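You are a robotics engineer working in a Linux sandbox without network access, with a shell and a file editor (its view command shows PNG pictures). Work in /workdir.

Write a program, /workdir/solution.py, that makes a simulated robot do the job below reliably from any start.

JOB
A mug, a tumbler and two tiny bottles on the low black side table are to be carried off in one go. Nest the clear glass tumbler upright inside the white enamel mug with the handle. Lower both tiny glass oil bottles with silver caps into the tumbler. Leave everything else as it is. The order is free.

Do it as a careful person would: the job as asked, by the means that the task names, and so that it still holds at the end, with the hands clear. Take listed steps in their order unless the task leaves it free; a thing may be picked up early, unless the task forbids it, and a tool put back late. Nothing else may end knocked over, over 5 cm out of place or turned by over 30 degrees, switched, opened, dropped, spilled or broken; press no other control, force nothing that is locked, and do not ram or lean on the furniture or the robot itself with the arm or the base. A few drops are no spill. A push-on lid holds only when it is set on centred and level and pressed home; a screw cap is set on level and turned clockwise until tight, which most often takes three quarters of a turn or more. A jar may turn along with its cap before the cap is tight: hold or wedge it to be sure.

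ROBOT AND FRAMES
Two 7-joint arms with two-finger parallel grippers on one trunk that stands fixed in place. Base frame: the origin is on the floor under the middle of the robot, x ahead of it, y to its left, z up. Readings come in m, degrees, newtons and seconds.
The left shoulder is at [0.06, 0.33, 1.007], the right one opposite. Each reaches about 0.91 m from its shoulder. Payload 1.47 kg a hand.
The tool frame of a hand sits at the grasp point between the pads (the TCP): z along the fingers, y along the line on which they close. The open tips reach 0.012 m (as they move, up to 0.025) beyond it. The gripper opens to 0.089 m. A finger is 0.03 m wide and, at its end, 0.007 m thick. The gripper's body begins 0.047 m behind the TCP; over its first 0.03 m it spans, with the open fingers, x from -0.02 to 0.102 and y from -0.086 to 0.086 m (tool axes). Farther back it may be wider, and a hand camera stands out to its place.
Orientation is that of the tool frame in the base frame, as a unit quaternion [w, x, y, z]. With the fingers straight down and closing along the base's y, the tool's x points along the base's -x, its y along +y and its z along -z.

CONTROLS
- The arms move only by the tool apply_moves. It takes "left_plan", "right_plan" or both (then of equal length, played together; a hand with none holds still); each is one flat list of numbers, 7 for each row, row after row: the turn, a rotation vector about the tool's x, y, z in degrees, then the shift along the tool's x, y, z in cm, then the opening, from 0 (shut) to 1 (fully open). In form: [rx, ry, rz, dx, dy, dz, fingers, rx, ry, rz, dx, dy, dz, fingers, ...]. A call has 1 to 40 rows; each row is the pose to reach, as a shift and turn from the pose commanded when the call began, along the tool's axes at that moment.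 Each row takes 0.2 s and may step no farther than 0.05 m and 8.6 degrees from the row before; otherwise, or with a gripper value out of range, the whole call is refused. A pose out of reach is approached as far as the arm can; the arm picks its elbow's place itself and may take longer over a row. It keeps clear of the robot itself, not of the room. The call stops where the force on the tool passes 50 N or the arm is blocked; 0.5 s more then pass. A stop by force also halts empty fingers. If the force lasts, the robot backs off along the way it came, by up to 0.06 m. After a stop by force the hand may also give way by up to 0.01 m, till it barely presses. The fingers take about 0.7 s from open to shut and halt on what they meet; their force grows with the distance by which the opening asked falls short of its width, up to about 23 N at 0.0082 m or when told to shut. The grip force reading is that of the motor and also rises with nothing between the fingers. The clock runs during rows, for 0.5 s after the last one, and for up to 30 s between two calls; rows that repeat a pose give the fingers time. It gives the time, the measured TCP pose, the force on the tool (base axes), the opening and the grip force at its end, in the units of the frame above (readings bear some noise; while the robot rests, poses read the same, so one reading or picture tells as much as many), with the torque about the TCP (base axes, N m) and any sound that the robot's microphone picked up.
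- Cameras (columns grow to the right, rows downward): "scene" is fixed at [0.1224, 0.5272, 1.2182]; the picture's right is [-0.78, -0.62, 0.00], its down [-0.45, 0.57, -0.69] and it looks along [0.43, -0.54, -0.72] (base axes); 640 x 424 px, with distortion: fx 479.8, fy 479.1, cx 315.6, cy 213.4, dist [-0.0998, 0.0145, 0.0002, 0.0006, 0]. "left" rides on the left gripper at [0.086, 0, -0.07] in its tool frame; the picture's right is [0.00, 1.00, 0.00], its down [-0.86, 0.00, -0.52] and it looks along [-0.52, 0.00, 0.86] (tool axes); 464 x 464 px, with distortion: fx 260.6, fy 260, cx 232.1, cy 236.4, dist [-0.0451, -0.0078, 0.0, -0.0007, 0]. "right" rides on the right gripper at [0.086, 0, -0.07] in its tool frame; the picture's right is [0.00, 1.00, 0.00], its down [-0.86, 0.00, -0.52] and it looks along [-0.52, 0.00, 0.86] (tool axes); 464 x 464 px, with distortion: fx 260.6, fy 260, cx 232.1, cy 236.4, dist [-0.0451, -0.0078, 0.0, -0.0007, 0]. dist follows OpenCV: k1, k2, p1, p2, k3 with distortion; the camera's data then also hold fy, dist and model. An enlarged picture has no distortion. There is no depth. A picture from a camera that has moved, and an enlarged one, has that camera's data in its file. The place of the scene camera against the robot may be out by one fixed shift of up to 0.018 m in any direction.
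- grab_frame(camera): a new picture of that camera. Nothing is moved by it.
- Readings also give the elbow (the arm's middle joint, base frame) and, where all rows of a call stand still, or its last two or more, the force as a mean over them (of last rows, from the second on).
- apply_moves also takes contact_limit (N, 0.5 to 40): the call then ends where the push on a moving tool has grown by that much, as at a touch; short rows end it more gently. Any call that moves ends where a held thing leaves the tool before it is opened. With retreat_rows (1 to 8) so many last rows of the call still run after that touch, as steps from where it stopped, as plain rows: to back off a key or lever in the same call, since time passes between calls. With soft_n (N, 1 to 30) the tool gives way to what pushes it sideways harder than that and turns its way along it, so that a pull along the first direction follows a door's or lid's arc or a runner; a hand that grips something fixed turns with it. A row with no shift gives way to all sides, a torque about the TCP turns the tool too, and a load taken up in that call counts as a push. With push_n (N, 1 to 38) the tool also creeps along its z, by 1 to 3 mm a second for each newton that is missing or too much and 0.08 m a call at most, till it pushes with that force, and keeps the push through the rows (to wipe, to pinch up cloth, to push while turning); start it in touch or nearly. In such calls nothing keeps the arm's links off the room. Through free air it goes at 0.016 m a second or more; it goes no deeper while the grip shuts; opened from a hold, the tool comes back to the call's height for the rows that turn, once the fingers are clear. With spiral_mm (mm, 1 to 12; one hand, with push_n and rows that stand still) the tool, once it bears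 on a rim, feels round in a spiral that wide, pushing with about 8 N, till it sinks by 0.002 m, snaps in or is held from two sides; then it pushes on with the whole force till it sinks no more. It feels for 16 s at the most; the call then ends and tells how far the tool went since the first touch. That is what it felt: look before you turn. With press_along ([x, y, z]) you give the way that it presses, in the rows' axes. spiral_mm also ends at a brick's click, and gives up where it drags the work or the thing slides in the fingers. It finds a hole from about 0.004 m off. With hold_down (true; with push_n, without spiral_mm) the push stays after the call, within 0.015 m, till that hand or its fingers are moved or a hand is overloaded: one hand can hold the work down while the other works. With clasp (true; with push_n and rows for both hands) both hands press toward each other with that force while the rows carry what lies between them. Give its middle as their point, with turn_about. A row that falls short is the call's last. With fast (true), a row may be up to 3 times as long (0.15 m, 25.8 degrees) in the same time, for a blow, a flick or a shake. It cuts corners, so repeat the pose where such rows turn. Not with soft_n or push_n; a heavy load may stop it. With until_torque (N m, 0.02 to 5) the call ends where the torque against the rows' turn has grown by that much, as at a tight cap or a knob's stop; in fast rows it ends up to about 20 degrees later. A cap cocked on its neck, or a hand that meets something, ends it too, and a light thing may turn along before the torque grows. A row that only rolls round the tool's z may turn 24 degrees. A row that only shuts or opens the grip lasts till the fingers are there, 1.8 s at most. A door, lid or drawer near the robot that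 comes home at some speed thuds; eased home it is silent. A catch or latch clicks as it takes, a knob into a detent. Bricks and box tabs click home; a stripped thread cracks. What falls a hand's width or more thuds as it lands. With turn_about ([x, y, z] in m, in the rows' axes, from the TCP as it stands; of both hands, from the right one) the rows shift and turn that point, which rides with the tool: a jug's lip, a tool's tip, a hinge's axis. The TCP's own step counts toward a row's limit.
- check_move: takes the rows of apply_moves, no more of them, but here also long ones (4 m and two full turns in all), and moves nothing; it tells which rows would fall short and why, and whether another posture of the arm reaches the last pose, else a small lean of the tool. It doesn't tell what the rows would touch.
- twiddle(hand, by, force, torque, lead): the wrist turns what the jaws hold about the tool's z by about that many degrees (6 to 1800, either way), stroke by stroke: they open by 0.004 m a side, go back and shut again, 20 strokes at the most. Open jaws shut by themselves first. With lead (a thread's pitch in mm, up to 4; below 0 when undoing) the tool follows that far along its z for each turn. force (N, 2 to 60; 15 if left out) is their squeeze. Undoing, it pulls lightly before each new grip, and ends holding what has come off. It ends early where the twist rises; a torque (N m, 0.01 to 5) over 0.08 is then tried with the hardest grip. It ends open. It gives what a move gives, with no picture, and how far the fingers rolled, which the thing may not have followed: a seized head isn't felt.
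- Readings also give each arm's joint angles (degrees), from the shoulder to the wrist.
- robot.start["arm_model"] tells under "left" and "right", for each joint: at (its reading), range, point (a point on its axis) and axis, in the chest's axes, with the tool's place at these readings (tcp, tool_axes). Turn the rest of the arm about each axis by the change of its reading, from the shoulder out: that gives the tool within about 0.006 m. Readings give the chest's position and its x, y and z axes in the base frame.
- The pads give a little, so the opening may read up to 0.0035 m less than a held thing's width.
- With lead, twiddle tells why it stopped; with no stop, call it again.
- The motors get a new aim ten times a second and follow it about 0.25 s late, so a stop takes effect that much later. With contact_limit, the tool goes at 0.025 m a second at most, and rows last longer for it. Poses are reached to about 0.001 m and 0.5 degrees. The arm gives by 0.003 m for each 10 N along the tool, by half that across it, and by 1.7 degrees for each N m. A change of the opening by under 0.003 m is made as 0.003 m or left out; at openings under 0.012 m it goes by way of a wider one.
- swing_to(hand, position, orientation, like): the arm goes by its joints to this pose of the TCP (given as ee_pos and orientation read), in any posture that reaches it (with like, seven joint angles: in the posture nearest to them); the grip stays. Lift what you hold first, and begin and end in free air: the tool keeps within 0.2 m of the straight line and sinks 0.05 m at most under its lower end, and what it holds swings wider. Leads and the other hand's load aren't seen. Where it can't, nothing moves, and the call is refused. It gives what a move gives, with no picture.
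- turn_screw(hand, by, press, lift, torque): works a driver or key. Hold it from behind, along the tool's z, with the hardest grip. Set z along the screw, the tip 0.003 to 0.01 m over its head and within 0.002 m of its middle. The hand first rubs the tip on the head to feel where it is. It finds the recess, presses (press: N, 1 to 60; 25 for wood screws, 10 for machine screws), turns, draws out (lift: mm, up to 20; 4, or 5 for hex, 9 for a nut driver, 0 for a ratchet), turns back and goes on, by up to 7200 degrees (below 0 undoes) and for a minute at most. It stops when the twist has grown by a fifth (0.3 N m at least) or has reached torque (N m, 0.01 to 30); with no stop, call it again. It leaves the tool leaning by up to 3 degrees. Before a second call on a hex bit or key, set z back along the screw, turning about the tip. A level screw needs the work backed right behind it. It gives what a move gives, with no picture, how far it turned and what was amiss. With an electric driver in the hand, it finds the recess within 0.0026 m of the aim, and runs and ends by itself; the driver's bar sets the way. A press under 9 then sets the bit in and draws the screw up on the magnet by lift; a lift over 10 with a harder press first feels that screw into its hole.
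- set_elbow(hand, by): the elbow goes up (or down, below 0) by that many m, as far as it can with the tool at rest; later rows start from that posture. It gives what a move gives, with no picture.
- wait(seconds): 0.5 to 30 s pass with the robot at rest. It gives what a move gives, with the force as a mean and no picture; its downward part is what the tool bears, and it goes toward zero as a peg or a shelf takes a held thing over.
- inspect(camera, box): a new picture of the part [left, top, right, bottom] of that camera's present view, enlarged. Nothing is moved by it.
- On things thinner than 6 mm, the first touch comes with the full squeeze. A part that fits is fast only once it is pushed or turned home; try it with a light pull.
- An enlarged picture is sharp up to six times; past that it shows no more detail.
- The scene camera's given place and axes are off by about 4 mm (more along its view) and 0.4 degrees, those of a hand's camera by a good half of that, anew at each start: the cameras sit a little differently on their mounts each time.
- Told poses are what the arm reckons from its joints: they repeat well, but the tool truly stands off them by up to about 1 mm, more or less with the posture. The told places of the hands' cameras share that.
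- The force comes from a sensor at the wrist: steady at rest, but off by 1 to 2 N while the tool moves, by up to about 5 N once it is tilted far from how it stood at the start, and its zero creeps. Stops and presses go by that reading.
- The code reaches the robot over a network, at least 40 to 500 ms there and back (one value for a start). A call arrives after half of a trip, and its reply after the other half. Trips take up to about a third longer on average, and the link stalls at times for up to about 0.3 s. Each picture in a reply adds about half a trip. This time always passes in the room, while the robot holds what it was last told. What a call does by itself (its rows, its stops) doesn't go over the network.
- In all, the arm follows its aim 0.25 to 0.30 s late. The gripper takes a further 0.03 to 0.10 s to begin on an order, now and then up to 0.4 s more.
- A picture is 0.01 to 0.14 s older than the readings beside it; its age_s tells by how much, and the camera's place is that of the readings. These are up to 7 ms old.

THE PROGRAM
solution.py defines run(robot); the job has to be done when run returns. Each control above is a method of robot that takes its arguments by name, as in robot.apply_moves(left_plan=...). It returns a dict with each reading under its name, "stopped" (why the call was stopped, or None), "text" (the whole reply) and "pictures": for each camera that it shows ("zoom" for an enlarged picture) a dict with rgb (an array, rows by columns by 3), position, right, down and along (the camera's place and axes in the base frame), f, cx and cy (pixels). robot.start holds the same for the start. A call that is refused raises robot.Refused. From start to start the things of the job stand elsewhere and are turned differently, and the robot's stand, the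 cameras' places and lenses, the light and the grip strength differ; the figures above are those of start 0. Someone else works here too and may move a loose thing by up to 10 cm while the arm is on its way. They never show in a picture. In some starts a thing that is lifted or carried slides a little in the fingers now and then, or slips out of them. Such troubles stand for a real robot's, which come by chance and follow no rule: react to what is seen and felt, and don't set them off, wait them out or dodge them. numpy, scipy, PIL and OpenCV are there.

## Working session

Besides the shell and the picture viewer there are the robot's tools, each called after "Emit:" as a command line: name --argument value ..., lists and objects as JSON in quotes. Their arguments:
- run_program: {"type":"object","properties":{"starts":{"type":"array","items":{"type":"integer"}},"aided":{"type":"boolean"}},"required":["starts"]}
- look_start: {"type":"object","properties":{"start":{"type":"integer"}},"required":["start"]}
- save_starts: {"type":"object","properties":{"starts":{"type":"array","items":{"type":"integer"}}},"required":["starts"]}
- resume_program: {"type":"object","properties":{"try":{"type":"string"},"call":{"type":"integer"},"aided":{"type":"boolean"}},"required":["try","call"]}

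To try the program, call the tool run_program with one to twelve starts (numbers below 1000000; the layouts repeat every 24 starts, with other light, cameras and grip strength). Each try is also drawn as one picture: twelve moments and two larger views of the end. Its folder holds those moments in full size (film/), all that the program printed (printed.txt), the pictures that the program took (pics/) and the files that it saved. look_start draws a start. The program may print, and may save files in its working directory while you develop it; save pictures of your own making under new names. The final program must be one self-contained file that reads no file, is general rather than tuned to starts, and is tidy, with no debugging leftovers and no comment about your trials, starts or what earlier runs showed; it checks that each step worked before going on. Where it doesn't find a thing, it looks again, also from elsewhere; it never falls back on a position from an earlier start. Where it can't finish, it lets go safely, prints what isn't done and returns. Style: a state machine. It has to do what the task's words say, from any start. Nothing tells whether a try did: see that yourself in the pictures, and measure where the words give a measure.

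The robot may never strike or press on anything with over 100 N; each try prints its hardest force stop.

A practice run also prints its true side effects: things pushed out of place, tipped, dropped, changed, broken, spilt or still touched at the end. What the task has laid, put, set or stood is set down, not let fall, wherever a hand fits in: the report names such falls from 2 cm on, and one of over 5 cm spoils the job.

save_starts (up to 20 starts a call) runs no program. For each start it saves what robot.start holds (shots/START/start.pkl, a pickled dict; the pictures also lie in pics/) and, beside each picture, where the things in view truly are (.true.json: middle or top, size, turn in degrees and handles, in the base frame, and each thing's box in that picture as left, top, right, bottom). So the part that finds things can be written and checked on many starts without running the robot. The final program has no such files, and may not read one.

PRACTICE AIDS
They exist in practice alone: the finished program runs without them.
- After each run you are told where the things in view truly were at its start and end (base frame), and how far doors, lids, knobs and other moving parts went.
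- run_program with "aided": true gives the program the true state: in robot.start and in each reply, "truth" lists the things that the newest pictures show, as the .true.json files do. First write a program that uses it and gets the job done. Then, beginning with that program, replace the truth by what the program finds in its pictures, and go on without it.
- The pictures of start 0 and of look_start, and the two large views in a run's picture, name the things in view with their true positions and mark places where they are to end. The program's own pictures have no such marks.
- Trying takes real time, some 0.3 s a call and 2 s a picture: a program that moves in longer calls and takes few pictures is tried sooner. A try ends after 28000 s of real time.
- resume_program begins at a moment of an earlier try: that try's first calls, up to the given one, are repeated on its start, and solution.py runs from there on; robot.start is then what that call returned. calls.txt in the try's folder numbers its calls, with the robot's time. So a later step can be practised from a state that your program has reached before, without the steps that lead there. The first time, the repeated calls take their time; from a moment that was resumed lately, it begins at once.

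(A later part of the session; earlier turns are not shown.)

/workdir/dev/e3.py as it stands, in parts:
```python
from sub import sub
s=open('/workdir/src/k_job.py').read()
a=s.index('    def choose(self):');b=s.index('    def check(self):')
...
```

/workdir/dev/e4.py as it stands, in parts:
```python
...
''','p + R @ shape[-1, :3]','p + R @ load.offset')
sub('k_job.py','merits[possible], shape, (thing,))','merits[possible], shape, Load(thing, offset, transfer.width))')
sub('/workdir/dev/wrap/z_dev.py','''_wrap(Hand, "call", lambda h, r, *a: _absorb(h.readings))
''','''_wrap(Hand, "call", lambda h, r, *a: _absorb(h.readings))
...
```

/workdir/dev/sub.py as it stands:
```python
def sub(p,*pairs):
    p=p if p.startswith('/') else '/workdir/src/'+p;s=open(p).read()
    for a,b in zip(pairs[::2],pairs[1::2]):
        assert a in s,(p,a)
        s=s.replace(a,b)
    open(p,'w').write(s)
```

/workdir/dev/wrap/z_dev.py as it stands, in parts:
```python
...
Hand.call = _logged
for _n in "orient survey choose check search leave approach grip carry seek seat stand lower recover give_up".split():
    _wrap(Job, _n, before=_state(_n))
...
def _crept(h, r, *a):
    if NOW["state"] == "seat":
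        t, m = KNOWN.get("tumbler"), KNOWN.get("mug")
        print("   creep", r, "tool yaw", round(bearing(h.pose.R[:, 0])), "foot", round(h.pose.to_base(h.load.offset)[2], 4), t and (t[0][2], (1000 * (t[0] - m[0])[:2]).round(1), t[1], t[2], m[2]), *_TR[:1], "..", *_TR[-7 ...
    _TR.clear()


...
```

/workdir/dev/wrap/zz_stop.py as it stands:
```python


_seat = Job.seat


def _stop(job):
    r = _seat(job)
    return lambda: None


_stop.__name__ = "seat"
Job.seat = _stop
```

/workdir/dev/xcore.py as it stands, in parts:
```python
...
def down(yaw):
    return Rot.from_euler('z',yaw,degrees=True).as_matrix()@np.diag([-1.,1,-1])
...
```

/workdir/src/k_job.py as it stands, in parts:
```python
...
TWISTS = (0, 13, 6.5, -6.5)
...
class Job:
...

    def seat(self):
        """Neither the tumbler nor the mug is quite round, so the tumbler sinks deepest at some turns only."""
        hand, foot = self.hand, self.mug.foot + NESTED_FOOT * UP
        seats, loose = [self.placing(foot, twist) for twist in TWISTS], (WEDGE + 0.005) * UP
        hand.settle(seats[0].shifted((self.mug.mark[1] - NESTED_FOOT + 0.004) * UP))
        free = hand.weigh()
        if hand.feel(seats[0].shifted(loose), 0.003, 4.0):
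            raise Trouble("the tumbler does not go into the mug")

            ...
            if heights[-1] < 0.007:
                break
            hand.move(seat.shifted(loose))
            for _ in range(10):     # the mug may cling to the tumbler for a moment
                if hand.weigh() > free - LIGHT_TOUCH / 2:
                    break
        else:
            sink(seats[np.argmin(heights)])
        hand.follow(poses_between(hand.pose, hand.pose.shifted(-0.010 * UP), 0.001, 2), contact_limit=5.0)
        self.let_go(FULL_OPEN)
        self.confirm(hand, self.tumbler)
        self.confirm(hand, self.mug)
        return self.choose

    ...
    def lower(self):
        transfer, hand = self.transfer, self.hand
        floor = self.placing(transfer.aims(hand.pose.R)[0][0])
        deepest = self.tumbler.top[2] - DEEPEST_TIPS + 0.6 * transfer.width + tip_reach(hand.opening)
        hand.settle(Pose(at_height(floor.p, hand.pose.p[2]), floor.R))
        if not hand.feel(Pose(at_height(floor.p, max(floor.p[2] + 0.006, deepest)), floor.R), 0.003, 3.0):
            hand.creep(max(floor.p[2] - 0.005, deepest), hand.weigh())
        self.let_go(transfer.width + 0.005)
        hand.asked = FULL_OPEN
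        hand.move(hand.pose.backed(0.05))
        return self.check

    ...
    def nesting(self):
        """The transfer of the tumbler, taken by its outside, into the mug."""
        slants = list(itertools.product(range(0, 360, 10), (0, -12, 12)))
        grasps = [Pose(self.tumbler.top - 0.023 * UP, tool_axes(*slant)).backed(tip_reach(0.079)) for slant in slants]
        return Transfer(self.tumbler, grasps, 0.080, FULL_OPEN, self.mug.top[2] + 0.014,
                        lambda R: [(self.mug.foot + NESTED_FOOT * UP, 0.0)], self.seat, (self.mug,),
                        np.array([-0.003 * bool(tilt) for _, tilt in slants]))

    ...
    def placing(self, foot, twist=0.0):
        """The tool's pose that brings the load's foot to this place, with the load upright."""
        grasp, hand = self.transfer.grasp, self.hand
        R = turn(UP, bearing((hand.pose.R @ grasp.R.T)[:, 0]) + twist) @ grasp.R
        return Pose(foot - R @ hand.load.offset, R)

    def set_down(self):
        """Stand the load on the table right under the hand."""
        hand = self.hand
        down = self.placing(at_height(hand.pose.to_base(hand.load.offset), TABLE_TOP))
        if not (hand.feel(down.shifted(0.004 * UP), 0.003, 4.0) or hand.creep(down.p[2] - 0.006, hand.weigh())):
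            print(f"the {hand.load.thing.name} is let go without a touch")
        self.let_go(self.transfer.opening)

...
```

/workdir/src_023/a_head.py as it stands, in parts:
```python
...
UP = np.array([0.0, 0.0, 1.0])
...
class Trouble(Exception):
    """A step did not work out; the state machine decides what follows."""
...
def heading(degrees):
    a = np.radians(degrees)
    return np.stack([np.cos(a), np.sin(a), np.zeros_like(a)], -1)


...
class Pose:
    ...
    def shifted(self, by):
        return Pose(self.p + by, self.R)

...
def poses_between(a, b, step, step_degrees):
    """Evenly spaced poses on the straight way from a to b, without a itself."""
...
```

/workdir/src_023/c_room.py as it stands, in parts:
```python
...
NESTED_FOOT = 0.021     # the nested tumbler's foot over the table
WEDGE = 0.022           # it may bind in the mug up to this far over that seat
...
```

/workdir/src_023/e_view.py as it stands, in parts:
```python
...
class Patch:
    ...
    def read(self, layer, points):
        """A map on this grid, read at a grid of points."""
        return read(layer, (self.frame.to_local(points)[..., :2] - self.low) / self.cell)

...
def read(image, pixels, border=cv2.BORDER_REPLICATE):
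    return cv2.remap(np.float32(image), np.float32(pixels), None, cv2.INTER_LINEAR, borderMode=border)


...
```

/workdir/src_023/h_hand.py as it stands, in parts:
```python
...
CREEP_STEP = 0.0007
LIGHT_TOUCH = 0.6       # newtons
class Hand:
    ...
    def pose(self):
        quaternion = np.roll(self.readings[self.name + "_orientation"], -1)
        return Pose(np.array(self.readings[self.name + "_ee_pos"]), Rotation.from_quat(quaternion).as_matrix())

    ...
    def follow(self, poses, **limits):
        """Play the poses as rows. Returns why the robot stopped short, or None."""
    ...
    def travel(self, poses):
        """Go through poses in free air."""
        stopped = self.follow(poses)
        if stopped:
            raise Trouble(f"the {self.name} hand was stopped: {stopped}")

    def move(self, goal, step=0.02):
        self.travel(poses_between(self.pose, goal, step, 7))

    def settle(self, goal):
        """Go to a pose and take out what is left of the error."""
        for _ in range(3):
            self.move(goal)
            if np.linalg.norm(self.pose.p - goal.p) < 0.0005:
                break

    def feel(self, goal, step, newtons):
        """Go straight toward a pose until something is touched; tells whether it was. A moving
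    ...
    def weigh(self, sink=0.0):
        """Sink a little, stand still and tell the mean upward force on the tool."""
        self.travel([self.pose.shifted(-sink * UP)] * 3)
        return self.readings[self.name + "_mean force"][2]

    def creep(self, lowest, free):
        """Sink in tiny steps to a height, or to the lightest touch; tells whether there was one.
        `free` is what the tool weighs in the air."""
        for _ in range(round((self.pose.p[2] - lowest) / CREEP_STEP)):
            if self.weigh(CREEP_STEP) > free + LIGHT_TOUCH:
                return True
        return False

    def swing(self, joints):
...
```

```bash
cd /workdir/dev; cat > e.py <<'EOF'
from sub import sub
sub('h_hand.py',
'''    def creep(self, lowest, free):
        """Sink in tiny steps to a height, or to the lightest touch; tells whether there was one.
        `free` is what the tool weighs in the air."""
        for _ in range(round((self.pose.p[2] - lowest) / CREEP_STEP)):
            if self.weigh(CREEP_STEP) > free + LIGHT_TOUCH:
                return True
        return False
''','''    def creep(self, lowest, free=None):
        """Sink in tiny steps to a height, or to the lightest touch; tells whether there was one.
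        `free` lists what the tool has weighed without a touch, and grows on the way."""
        free = free or [self.weigh()]
        for _ in range(round((self.pose.p[2] - lowest) / CREEP_STEP)):
            force, limit = self.weigh(CREEP_STEP), np.median(free[-15:]) + LIGHT_TOUCH
            if force > limit and self.weigh() > limit:
                return True
            free.append(force)
        return False
''')
s=open('/workdir/src/k_job.py').read()
a=s.index('    def seat(self):');b=s.index('        hand.follow(poses_between(hand.pose, hand.pose.shifted(-0.010 * UP)')
s=s[:a]+'''    def enter(self):
        """A tumbler that rubs on the mug's wall may catch on it; a small stir centres the mug round it."""
        hand, mouth = self.hand, self.placing(self.mug.top - 0.010 * UP)
        hand.settle(mouth.shifted(0.014 * UP))
        if not hand.feel(mouth, 0.003, 4.0):
            for sense in (1, -1, 1):
                hand.settle(mouth)
                hand.travel([mouth.shifted(0.002 * heading(sense * yaw)) for yaw in range(0, 390, 30)] + [mouth])
                if not hand.creep(mouth.p[2] - 0.009):
                    return self.seat
        raise Trouble("the tumbler does not go into the mug")

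    def seat(self):
        """Neither the tumbler nor the mug is quite round, so the tumbler sinks deepest at some turns only."""
        hand, foot = self.hand, self.mug.foot + NESTED_FOOT * UP
        seats, loose = [self.placing(foot, twist) for twist in TWISTS], (WEDGE + 0.005) * UP
        free, heights = [hand.weigh()], []

        def sinks(seat, near):
            """Whether the tumbler comes this near to a seat; if not, it is drawn up again."""
            hand.settle(seat.shifted(loose))
            hand.creep(seat.p[2] + 0.004, free)
            heights.append(hand.pose.p[2] - seat.p[2])
            if heights[-1] > near:
                hand.move(hand.pose.shifted(0.004 * UP))
                for _ in range(10):     # the mug may cling to the tumbler for a moment
                    if hand.weigh() > np.median(free) - LIGHT_TOUCH:
                        break
                hand.move(seat.shifted(loose))
            return heights[-1] <= near

        if hand.feel(seats[0].shifted(loose), 0.003, 4.0) or not (
                any(sinks(seat, 0.007) for seat in seats)
                or sinks(seats[np.argmin(heights)], 0.014 + 0.002 * self.setbacks)):
            raise Trouble("the tumbler does not sink to its seat")
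'''+s[b:]
open('/workdir/src/k_job.py','w').write(s)
sub('k_job.py','hand.creep(max(floor.p[2] - 0.005, deepest), hand.weigh())','hand.creep(max(floor.p[2] - 0.005, deepest))',
'hand.creep(down.p[2] - 0.006, hand.weigh())','hand.creep(down.p[2] - 0.006)',
'0.0)], self.seat, (self.mug,)','0.0)], self.enter, (self.mug,)')
sub('/workdir/dev/wrap/z_dev.py','seek seat stand','seek enter seat stand','NOW["state"] == "seat"','NOW["state"] in ("seat", "enter")')
EOF
PYTHONPATH=. python3 e.py; python3 fake.py 0 && python3 build.py wrap/z_dev.py wrap/zz_stop.py
```

```text
=== start 0
  plan tumbler enter left 0.012 -75 0 [ 24  43   0 114   0  23 -96]
  plan tall bottle stand right 0.0061 80 45 [ 15  69  -7 117 -26 -53   4]
the tall bottle is let go without a touch
  plan tall bottle lower left 0.012 60 0 [ 24  39   1 130  -2  11  41]
  plan short bottle stand right 0.0129 50 45 [ 19  70   6 116  19 -53  -4]
the short bottle is let go without a touch
  plan short bottle lower left 0.012 45 0 [ 33  44   0 123   0  13  33]
The tumbler is nested in the mug and both bottles are in the tumbler.
213 18.4 least link gap 24.9
1742 lines
```

Emit:
run_program --starts '[243,248,137,134,126,168]' --aided true

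```text
start 243: the program ran to its end; ended at 208 s after 122 calls; force stops 0; side effects: none; picture: runs/031_start243/film.png
truly, at the start (base frame, m): tumbler middle [0.42, 0.013, 0.496], turned -56.0 degrees; enamel mug middle [0.527, 0.223, 0.49], turned 135.0 degrees; small oil bottle middle [0.753, -0.187, 0.461], turned -135.0 degrees; small oil bottle middle [0.735, -0.148, 0.47], turned -135.0 degrees; phone handset middle [0.764, 0.108, 0.586], turned -47.0 degrees; floor lamp middle [0.346, 0.403, 0.904], turned -45.0 degrees; bag of cashews middle [0.705, 0.243, 0.503]; drive case lid middle [0.71, 0.244, 0.485], turned to -0.0 degrees (shut 0.0, open 110.0); desk phone messages key middle [0.833, 0.073, 0.584], slid to -0.0 (shut 0.0, open 0.002); handset cord middle [0.653, 0.125, 0.462]; drive case middle [0.711, 0.244, 0.464], turned -42.0 degrees; desk phone one key middle [0.813, 0.054, 0.553], slid to -0.0 (shut 0.0, open 0.002); desk phone speaker key middle [0.854, 0.051, 0.584], slid to -0.0 (shut 0.0, open 0.002); desk phone four key middle [0.803, 0.044, 0.537], slid to -0.0 (shut 0.0, open 0.002); desk phone middle [0.827, 0.067, 0.556], turned -47.0 degrees; phone line middle [0.674, 0.377, 0.446]
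truly, at the end (base frame, m): tumbler middle [0.537, 0.211, 0.518], turned -42.0 degrees; enamel mug middle [0.526, 0.221, 0.49], turned 138.0 degrees; small oil bottle middle [0.753, -0.187, 0.461], turned -135.0 degrees; small oil bottle middle [0.735, -0.148, 0.47], turned -135.0 degrees; bag of cashews middle [0.705, 0.243, 0.503]; memory stick middle [0.475, 0.093, 0.454], turned -25.0 degrees; handset cord middle [0.653, 0.125, 0.462]; drive case lid middle [0.71, 0.244, 0.485], turned to -0.0 degrees (shut 0.0, open 110.0); cable marker middle [0.46, 0.071, 0.452], turned -115.0 degrees; drive case middle [0.711, 0.244, 0.464], turned -42.0 degrees; phone handset middle [0.764, 0.108, 0.586], turned -47.0 degrees; phone line middle [0.674, 0.377, 0.446]; side table middle [0.668, 0.074, 0.225], turned -135.0 degrees; floor lamp middle [0.346, 0.403, 0.904], turned -45.0 degrees; hand cream tube middle [0.613, -0.089, 0.553], turned -75.0 degrees; desk phone four key middle [0.803, 0.044, 0.537], slid to -0.0 (shut 0.0, open 0.002)
truly, parts that move: drive case lid turns from 0 (shut) to 110 (open) degrees: -0 at the start, -0 to -0 on the way, -0 at the end; desk phone messages key slides from 0 (shut) to 2 (open) mm: -0 at the start, -0 to -0 on the way, -0 at the end; desk phone one key slides from 0 (shut) to 2 (open) mm: -0 at the start, -0 to -0 on the way, -0 at the end; desk phone speaker key slides from 0 (shut) to 2 (open) mm: -0 at the start, -0 to -0 on the way, -0 at the end; desk phone four key slides from 0 (shut) to 2 (open) mm: -0 at the start, -0 to -0 on the way, -0 at the end; mixer channel one pan knob turns from -135 (shut) to 135 (open) degrees: -0 at the start, -0 to -0 on the way, -0 at the end; mixer channel one bass knob turns from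 -135 (shut) to 135 (open) degrees: -0 at the start, -0 to -0 on the way, -0 at the end; mixer channel one mid knob turns from -135 (shut) to 135 (open) degrees: -0 at the start, -0 to -0 on the way, -0 at the end

start 248: the program ran to its end; ended at 175 s after 122 calls; force stops 0; side effects: none; picture: runs/031_start248/film.png
truly, at the start (base frame, m): tumbler middle [0.53, 0.212, 0.496], turned -31.0 degrees; enamel mug middle [0.491, 0.4, 0.49], turned 135.0 degrees; small oil bottle middle [0.718, -0.011, 0.461], turned -135.0 degrees; small oil bottle middle [0.7, 0.028, 0.47], turned -135.0 degrees; mixer channel one pan knob middle [0.794, -0.087, 0.81], turned to -0.0 degrees (shut -135.0, open 135.0); mixer channel two pan knob middle [0.813, -0.106, 0.81], turned to -0.0 degrees (shut -135.0, open 135.0); mixer channel one bass knob middle [0.817, -0.064, 0.82], turned to -0.0 degrees (shut -135.0, open 135.0); mixer channel three pan knob middle [0.833, -0.126, 0.81], turned to -0.0 degrees (shut -135.0, open 135.0); mixer channel two bass knob middle [0.837, -0.083, 0.82], turned to -0.0 degrees (shut -135.0, open 135.0); mixer channel one mid knob middle [0.841, -0.04, 0.83], turned to -0.0 degrees (shut -135.0, open 135.0); mixer channel one treble knob middle [0.864, -0.017, 0.841], turned to -0.0 degrees (shut -135.0, open 135.0); wire head massager middle [0.762, 0.066, 0.585], turned -135.0 degrees; mixer channel one cue knob middle [0.887, 0.006, 0.851], turned to -135.0 degrees (shut -135.0, open 135.0); hand cream tube middle [0.578, 0.088, 0.553], turned -75.0 degrees; mixer channel one gain knob middle [0.91, 0.029, 0.861], turned to -0.0 degrees (shut -135.0, open 135.0); oil bottle cap middle [0.7, 0.028, 0.495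], turned -135.0 degrees
truly, at the end (base frame, m): tumbler middle [0.502, 0.389, 0.518], turned -18.0 degrees; enamel mug middle [0.491, 0.399, 0.49], turned 136.0 degrees; small oil bottle middle [0.718, -0.011, 0.461], turned -135.0 degrees; small oil bottle middle [0.7, 0.028, 0.47], turned -135.0 degrees; bag of cashews middle [0.67, 0.42, 0.503]; memory stick middle [0.44, 0.269, 0.454], turned -25.0 degrees; handset cord middle [0.617, 0.302, 0.462]; drive case lid middle [0.675, 0.42, 0.485], turned to -0.0 degrees (shut 0.0, open 110.0); cable marker middle [0.424, 0.248, 0.452], turned -115.0 degrees; drive case middle [0.675, 0.421, 0.464], turned -42.0 degrees; phone handset middle [0.729, 0.284, 0.586], turned -47.0 degrees; phone line middle [0.639, 0.554, 0.446]; side table middle [0.633, 0.251, 0.225], turned -135.0 degrees; floor lamp middle [0.311, 0.58, 0.904], turned -45.0 degrees; hand cream tube middle [0.578, 0.088, 0.553], turned -75.0 degrees; desk phone four key middle [0.767, 0.221, 0.537], slid to -0.0 (shut 0.0, open 0.002)
truly, parts that move: mixer channel one pan knob turns from -135 (shut) to 135 (open) degrees: -0 at the start, -0 to -0 on the way, -0 at the end; mixer channel two pan knob turns from -135 (shut) to 135 (open) degrees: -0 at the start, -0 to -0 on the way, -0 at the end; mixer channel one bass knob turns from -135 (shut) to 135 (open) degrees: -0 at the start, -0 to -0 on the way, -0 at the end; mixer channel three pan knob turns from -135 (shut) to 135 (open) degrees: -0 at the start, -0 to -0 on the way, -0 at the end; mixer channel two bass knob turns from -135 (shut) to 135 (open) degrees: -0 at the start, -0 to -0 on the way, -0 at the end; mixer channel one mid knob turns from -135 (shut) to 135 (open) degrees: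 -0 at the start, -0 to -0 on the way, -0 at the end; mixer channel one treble knob turns from -135 (shut) to 135 (open) degrees: -0 at the start, -0 to -0 on the way, -0 at the end; mixer channel one cue knob turns from -135 (shut) to 135 (open) degrees: -135 at the start, -135 to -135 on the way, -135 at the end

start 137: the program ran to its end; ended at 175 s after 121 calls; force stops 0; side effects: none; picture: runs/031_start137/film.png
truly, at the start (base frame, m): tumbler middle [0.428, 0.3, 0.496], turned -32.0 degrees; enamel mug middle [0.385, 0.506, 0.49], turned 135.0 degrees; small oil bottle middle [0.612, 0.096, 0.461], turned -135.0 degrees; small oil bottle middle [0.594, 0.134, 0.47], turned -135.0 degrees; mixer channel one fader middle [0.641, -0.028, 0.786], slid to 0.045 (shut 0.0, open 0.06); mixer channel one mute key middle [0.669, 0.001, 0.793], slid to -0.0 (shut 0.0, open 0.002); floor lamp middle [0.205, 0.686, 0.904], turned -45.0 degrees; mixer channel one pan knob middle [0.688, 0.019, 0.81], turned to -0.0 degrees (shut -135.0, open 135.0); mixer channel two fader middle [0.66, -0.048, 0.786], slid to 0.045 (shut 0.0, open 0.06); mixer channel two mute key middle [0.689, -0.019, 0.793], slid to -0.0 (shut 0.0, open 0.002); mixer channel one bass knob middle [0.711, 0.042, 0.82], turned to -0.0 degrees (shut -135.0, open 135.0); mixer channel two pan knob middle [0.707, 0.0, 0.81], turned to -0.0 degrees (shut -135.0, open 135.0); mixer channel three fader middle [0.649, -0.098, 0.773], slid to -0.0 (shut 0.0, open 0.06); mixer channel three mute key middle [0.708, -0.038, 0.793], slid to -0.0 (shut 0.0, open 0.002); mixer channel one mid knob middle [0.734, 0.066, 0.83], turned to -0.0 degrees (shut -135.0, open 135.0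); mixer channel two bass knob middle [0.731, 0.023, 0.82], turned to -0.0 degrees (shut -135.0, open 135.0)
truly, at the end (base frame, m): tumbler middle [0.394, 0.494, 0.518], turned -19.0 degrees; enamel mug middle [0.383, 0.505, 0.49], turned 135.0 degrees; small oil bottle middle [0.612, 0.096, 0.461], turned -135.0 degrees; small oil bottle middle [0.594, 0.134, 0.47], turned -135.0 degrees; bag of cashews middle [0.564, 0.526, 0.503]; memory stick middle [0.334, 0.375, 0.454], turned -25.0 degrees; handset cord middle [0.511, 0.408, 0.462]; drive case lid middle [0.569, 0.527, 0.485], turned to -0.0 degrees (shut 0.0, open 110.0); cable marker middle [0.318, 0.354, 0.452], turned -115.0 degrees; drive case middle [0.569, 0.527, 0.464], turned -42.0 degrees; phone handset middle [0.622, 0.39, 0.586], turned -47.0 degrees; phone line middle [0.533, 0.66, 0.446]; side table middle [0.527, 0.357, 0.225], turned -135.0 degrees; floor lamp middle [0.205, 0.686, 0.904], turned -45.0 degrees; hand cream tube middle [0.472, 0.194, 0.553], turned -75.0 degrees; desk phone four key middle [0.661, 0.327, 0.537], slid to -0.0 (shut 0.0, open 0.002)
truly, parts that move: mixer channel one fader slides from 0 (shut) to 60 (open) mm: 45 at the start, 45 to 45 on the way, 45 at the end; mixer channel one mute key slides from 0 (shut) to 2 (open) mm: -0 at the start, -0 to -0 on the way, -0 at the end; mixer channel one pan knob turns from -135 (shut) to 135 (open) degrees: -0 at the start, -0 to -0 on the way, -0 at the end; mixer channel two fader slides from 0 (shut) to 60 (open) mm: 45 at the start, 45 to 45 on the way, 45 at the end; mixer channel two mute key slides from 0 (shut) to 2 (open) mm: -0 at the start, -0 to -0 on the way, -0 at the end; mixer channel one bass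 knob turns from -135 (shut) to 135 (open) degrees: -0 at the start, -0 to -0 on the way, -0 at the end; mixer channel two pan knob turns from -135 (shut) to 135 (open) degrees: -0 at the start, -0 to -0 on the way, -0 at the end; mixer channel three fader slides from 0 (shut) to 60 (open) mm: -0 at the start, -0 to -0 on the way, -0 at the end

start 134: the program ran to its end; ended at 341 s after 218 calls; force stops 0; side effects: none; picture: runs/031_start134/film.png
truly, at the start (base frame, m): tumbler middle [0.566, 0.018, 0.496], turned 164.0 degrees; enamel mug middle [0.527, 0.223, 0.49], turned 135.0 degrees; small oil bottle middle [0.753, -0.187, 0.461], turned -135.0 degrees; small oil bottle middle [0.735, -0.148, 0.47], turned -135.0 degrees; mixer channel one fader middle [0.782, -0.311, 0.786], slid to 0.045 (shut 0.0, open 0.06); mixer channel two fader middle [0.801, -0.331, 0.786], slid to 0.045 (shut 0.0, open 0.06); mixer channel three fader middle [0.791, -0.38, 0.773], slid to -0.0 (shut 0.0, open 0.06); mixer channel one pan knob middle [0.829, -0.264, 0.81], turned to -0.0 degrees (shut -135.0, open 135.0); mixer channel two pan knob middle [0.849, -0.283, 0.81], turned to -0.0 degrees (shut -135.0, open 135.0); mixer channel four fader middle [0.81, -0.4, 0.773], slid to -0.0 (shut 0.0, open 0.06); mixer channel one bass knob middle [0.853, -0.24, 0.82], turned to -0.0 degrees (shut -135.0, open 135.0); mixer channel three pan knob middle [0.868, -0.303, 0.81], turned to -0.0 degrees (shut -135.0, open 135.0); mixer channel two bass knob middle [0.872, -0.26, 0.82], turned to -0.0 degrees (shut -135.0, open 135.0); mixer channel five fader middle [0.829, -0.419, 0.773], slid to -0.0 (shut 0.0, open 0.06); mixer channel one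 mid knob middle [0.876, -0.217, 0.83], turned to -0.0 degrees (shut -135.0, open 135.0); mixer channel three bass knob middle [0.892, -0.279, 0.82], turned to -0.0 degrees (shut -135.0, open 135.0)
truly, at the end (base frame, m): tumbler middle [0.538, 0.211, 0.518], turned 161.0 degrees; enamel mug middle [0.527, 0.222, 0.49], turned 135.0 degrees; bag of cashews middle [0.705, 0.243, 0.503]; memory stick middle [0.475, 0.093, 0.454], turned -25.0 degrees; handset cord middle [0.653, 0.125, 0.462]; drive case lid middle [0.71, 0.244, 0.485], turned to -0.0 degrees (shut 0.0, open 110.0); cable marker middle [0.46, 0.071, 0.452], turned -115.0 degrees; drive case middle [0.711, 0.244, 0.464], turned -42.0 degrees; phone handset middle [0.764, 0.108, 0.586], turned -47.0 degrees; phone line middle [0.674, 0.377, 0.446]; side table middle [0.668, 0.074, 0.225], turned -135.0 degrees; floor lamp middle [0.346, 0.403, 0.904], turned -45.0 degrees; hand cream tube middle [0.614, -0.089, 0.553], turned -75.0 degrees; desk phone four key middle [0.803, 0.044, 0.537], slid to -0.0 (shut 0.0, open 0.002); desk phone seven key middle [0.792, 0.034, 0.522], slid to -0.0 (shut 0.0, open 0.002); desk phone one key middle [0.813, 0.054, 0.553], slid to -0.0 (shut 0.0, open 0.002)
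truly, parts that move: mixer channel one fader slides from 0 (shut) to 60 (open) mm: 45 at the start, 45 to 45 on the way, 45 at the end; mixer channel two fader slides from 0 (shut) to 60 (open) mm: 45 at the start, 45 to 45 on the way, 45 at the end; mixer channel three fader slides from 0 (shut) to 60 (open) mm: -0 at the start, -0 to -0 on the way, -0 at the end; mixer channel one pan knob turns from -135 (shut) to 135 (open) degrees: -0 at the start, -0 to -0 on the way, -0 at the end; mixer channel two pan knob turns from -135 (shut) to 135 (open) degrees: -0 at the start, -0 to -0 on the way, -0 at the end; mixer channel four fader slides from 0 (shut) to 60 (open) mm: -0 at the start, -0 to -0 on the way, -0 at the end; mixer channel one bass knob turns from -135 (shut) to 135 (open) degrees: -0 at the start, -0 to -0 on the way, -0 at the end; mixer channel three pan knob turns from -135 (shut) to 135 (open) degrees: -0 at the start, -0 to -0 on the way, -0 at the end

start 126: the program ran to its end; ended at 214 s after 168 calls; force stops 0; side effects: none; picture: runs/031_start126/film.png
truly, at the start (base frame, m): tumbler middle [0.323, 0.255, 0.496], turned 117.0 degrees; enamel mug middle [0.385, 0.506, 0.49], turned 135.0 degrees; small oil bottle middle [0.612, 0.095, 0.461], turned -135.0 degrees; small oil bottle middle [0.594, 0.134, 0.47], turned -135.0 degrees; mixer channel three fader middle [0.649, -0.098, 0.773], slid to -0.0 (shut 0.0, open 0.06); floor lamp middle [0.205, 0.686, 0.904], turned -45.0 degrees; mixer channel four fader middle [0.668, -0.117, 0.773], slid to -0.0 (shut 0.0, open 0.06); mixer channel five fader middle [0.688, -0.137, 0.773], slid to -0.0 (shut 0.0, open 0.06); mixer channel six fader middle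 [0.707, -0.156, 0.773], slid to -0.0 (shut 0.0, open 0.06); wire head massager middle [0.655, 0.172, 0.585], turned -135.0 degrees; mixer channel seven fader middle [0.727, -0.175, 0.773], slid to -0.0 (shut 0.0, open 0.06); hand cream tube middle [0.472, 0.194, 0.553], turned -75.0 degrees; memory stick middle [0.334, 0.375, 0.454], turned -25.0 degrees; cable marker middle [0.318, 0.354, 0.452], turned -115.0 degrees; oil bottle cap middle [0.594, 0.134, 0.495], turned -135.0 degrees; bag of cashews middle [0.564, 0.526, 0.503]
truly, at the end (base frame, m): tumbler middle [0.394, 0.496, 0.518], turned 110.0 degrees; enamel mug middle [0.384, 0.506, 0.49], turned 136.0 degrees; small oil bottle middle [0.612, 0.095, 0.461], turned -135.0 degrees; small oil bottle middle [0.594, 0.134, 0.47], turned -135.0 degrees; bag of cashews middle [0.564, 0.526, 0.503]; memory stick middle [0.334, 0.375, 0.454], turned -25.0 degrees; handset cord middle [0.511, 0.408, 0.462]; drive case lid middle [0.569, 0.526, 0.485], turned to -0.0 degrees (shut 0.0, open 110.0); cable marker middle [0.318, 0.354, 0.452], turned -115.0 degrees; drive case middle [0.569, 0.527, 0.464], turned -42.0 degrees; phone handset middle [0.623, 0.39, 0.586], turned -47.0 degrees; phone line middle [0.533, 0.66, 0.446]; side table middle [0.527, 0.357, 0.225], turned -135.0 degrees; floor lamp middle [0.205, 0.686, 0.904], turned -45.0 degrees; hand cream tube middle [0.472, 0.194, 0.553], turned -75.0 degrees; desk phone star key middle [0.641, 0.307, 0.506], slid to -0.0 (shut 0.0, open 0.002)
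truly, parts that move: mixer channel three fader slides from 0 (shut) to 60 (open) mm: -0 at the start, -0 to -0 on the way, -0 at the end; mixer channel four fader slides from 0 (shut) to 60 (open) mm: -0 at the start, -0 to -0 on the way, -0 at the end; mixer channel five fader slides from 0 (shut) to 60 (open) mm: -0 at the start, -0 to -0 on the way, -0 at the end; mixer channel six fader slides from 0 (shut) to 60 (open) mm: -0 at the start, -0 to -0 on the way, -0 at the end; mixer channel seven fader slides from 0 (shut) to 60 (open) mm: -0 at the start, -0 to -0 on the way, -0 at the end; mixer channel one bass knob turns from -135 (shut) to 135 (open) degrees: -0 at the start, -0 to -0 on the way, -0 at the end; mixer channel one mid knob turns from -135 (shut) to 135 (open) degrees: -0 at the start, -0 to -0 on the way, -0 at the end; mixer channel one fader slides from 0 (shut) to 60 (open) mm: 45 at the start, 45 to 45 on the way, 45 at the end

start 168: the program ran to its end; ended at 152 s after 103 calls; force stops 0; side effects: none; picture: runs/031_start168/film.png
truly, at the start (base frame, m): tumbler middle [0.535, 0.117, 0.496], turned 36.0 degrees; enamel mug middle [0.456, 0.294, 0.49], turned 135.0 degrees; small oil bottle middle [0.682, -0.117, 0.461], turned -135.0 degrees; small oil bottle middle [0.665, -0.078, 0.47], turned -135.0 degrees; mixer channel one fader middle [0.711, -0.24, 0.786], slid to 0.045 (shut 0.0, open 0.06); mixer channel one mute key middle [0.74, -0.212, 0.793], slid to -0.0 (shut 0.0, open 0.002); floor lamp middle [0.276, 0.474, 0.904], turned -45.0 degrees; mixer channel two fader middle [0.731, -0.26, 0.786], slid to 0.045 (shut 0.0, open 0.06); mixer channel one pan knob middle [0.759, -0.193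, 0.81], turned to -0.0 degrees (shut -135.0, open 135.0); mixer channel two mute key middle [0.76, -0.231, 0.793], slid to -0.0 (shut 0.0, open 0.002); mixer channel three fader middle [0.72, -0.31, 0.773], slid to -0.0 (shut 0.0, open 0.06); mixer channel one bass knob middle [0.782, -0.17, 0.82], turned to -0.0 degrees (shut -135.0, open 135.0); mixer channel two pan knob middle [0.778, -0.212, 0.81], turned to -0.0 degrees (shut -135.0, open 135.0); hand cream tube middle [0.543, -0.018, 0.553], turned -75.0 degrees; wire head massager middle [0.726, -0.04, 0.585], turned -135.0 degrees; mixer channel three mute key middle [0.779, -0.25, 0.793], slid to -0.0 (shut 0.0, open 0.002)
truly, at the end (base frame, m): tumbler middle [0.468, 0.283, 0.518], turned 36.0 degrees; enamel mug middle [0.456, 0.293, 0.49], turned 139.0 degrees; small oil bottle middle [0.682, -0.117, 0.461], turned -135.0 degrees; small oil bottle middle [0.665, -0.078, 0.47], turned -135.0 degrees; bag of cashews middle [0.634, 0.314, 0.503]; memory stick middle [0.405, 0.163, 0.454], turned -25.0 degrees; handset cord middle [0.582, 0.196, 0.462]; drive case lid middle [0.64, 0.314, 0.485], turned to -0.0 degrees (shut 0.0, open 110.0); cable marker middle [0.389, 0.142, 0.452], turned -115.0 degrees; drive case middle [0.64, 0.315, 0.464], turned -42.0 degrees; phone handset middle [0.693, 0.178, 0.586], turned -47.0 degrees; phone line middle [0.603, 0.448, 0.446]; side table middle [0.597, 0.145, 0.225], turned -135.0 degrees; floor lamp middle [0.276, 0.474, 0.904], turned -45.0 degrees; hand cream tube middle [0.543, -0.018, 0.553], turned -75.0 degrees; desk phone four key middle [0.732, 0.115, 0.537], slid to -0.0 (shut 0.0, open 0.002)
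truly, parts that move: mixer channel one fader slides from 0 (shut) to 60 (open) mm: 45 at the start, 45 to 45 on the way, 45 at the end; mixer channel one mute key slides from 0 (shut) to 2 (open) mm: -0 at the start, -0 to -0 on the way, -0 at the end; mixer channel two fader slides from 0 (shut) to 60 (open) mm: 45 at the start, 45 to 45 on the way, 45 at the end; mixer channel one pan knob turns from -135 (shut) to 135 (open) degrees: -0 at the start, -0 to -0 on the way, -0 at the end; mixer channel two mute key slides from 0 (shut) to 2 (open) mm: -0 at the start, -0 to -0 on the way, -0 at the end; mixer channel three fader slides from 0 (shut) to 60 (open) mm: -0 at the start, -0 to -0 on the way, -0 at the end; mixer channel one bass knob turns from -135 (shut) to 135 (open) degrees: -0 at the start, -0 to -0 on the way, -0 at the end; mixer channel two pan knob turns from -135 (shut) to 135 (open) degrees: -0 at the start, -0 to -0 on the way, -0 at the end
```

```bash
cd /workdir; ls runs | tail -12; wc -l src/*; head -c 6000 runs/031_start134/dev.txt
```

```text
025_start248
026_start248
027_start248
028_start248
029_start248
030_start248
031_start126
031_start134
031_start137
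031_start168
031_start243
031_start248
  104 src/a_head.py
  119 src/b_arm.py
  154 src/c_room.py
  143 src/e_view.py
   50 src/f_table.py
   97 src/g_cues.py
  125 src/h_hand.py
  166 src/i_plan.py
  152 src/j_sight.py
  509 src/k_job.py
 1619 total
   table [0.3   0.088 0.   ] -45.0
   survey mug [-1  1  0] tumbler [0 1 0] tall bottle [0 1 0] short bottle [-1  1  0] tube [  0   0 -26] massager [-2  0  0]
[50] plan tumbler enter left 0.012 125 0 [ 56  58 -29  92  39  41  88]
   confirm True tumbler [0 1 0] 0.38
   confirm True mug [-1  1  0] 0.5
   creep False tool yaw 80 foot 0.5096 (np.float64(0.509), array([-0.3,  0.3]), 0, 164.0, 135.0) 604.6:-2.4 .. 599.4:-2.6 598.6:-2.3 597.6:-2.7 597.1:-2.8 596.2:-2.8 595.4:-2.8 594.7:-2.7
   creep True tool yaw 80 foot 0.4784 (np.float64(0.478), array([-0.5,  1.1]), 0, 164.0, 136.0) 594.7:-2.7 .. 566.3:-2.1 566.3:-2.1 565.5:-2.2 564.6:-2.2 563.9:-2.2 563.5:-0.9 563.5:-0.8
   creep True tool yaw 93 foot 0.4897 (np.float64(0.489), array([-0.7,  0.9]), 0, 177.0, 137.0) 566.6:-2.4 .. 577.3:-2.0 576.5:-2.0 575.8:-1.8 575.8:-1.8 574.9:-1.7 574.8:0.2 574.8:0.3
   creep True tool yaw 86 foot 0.4874 (np.float64(0.487), array([-0.7,  0.9]), 0, 171.0, 137.0) 577.6:-3.3 .. 575.6:-2.3 574.7:-2.6 573.9:-2.4 572.9:-2.4 573.0:-2.5 572.5:-0.4 572.5:-0.1
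   creep True tool yaw 73 foot 0.4832 (np.float64(0.483), array([-0.7,  0.9]), 0, 158.0, 137.0) 575.9:-3.1 .. 570.8:-1.9 570.0:-1.8 569.0:-2.0 569.1:-2.1 568.5:-1.6 568.3:-0.1 568.3:-0.1
   creep True tool yaw 80 foot 0.4757 (np.float64(0.475), array([-0.7,  0.9]), 0, 164.0, 137.0) 571.1:-2.2 .. 563.6:-2.0 562.8:-1.9 561.9:-1.6 561.2:-1.7 561.2:-1.9 560.9:-0.5 560.8:-0.5
   let go tumbler [0.081  0.2588 0.4721] true [0.082  0.2577 0.471 ]
   confirm True tumbler [0 0 0] 0.42
   confirm True mug [0 1 0] 0.66
```

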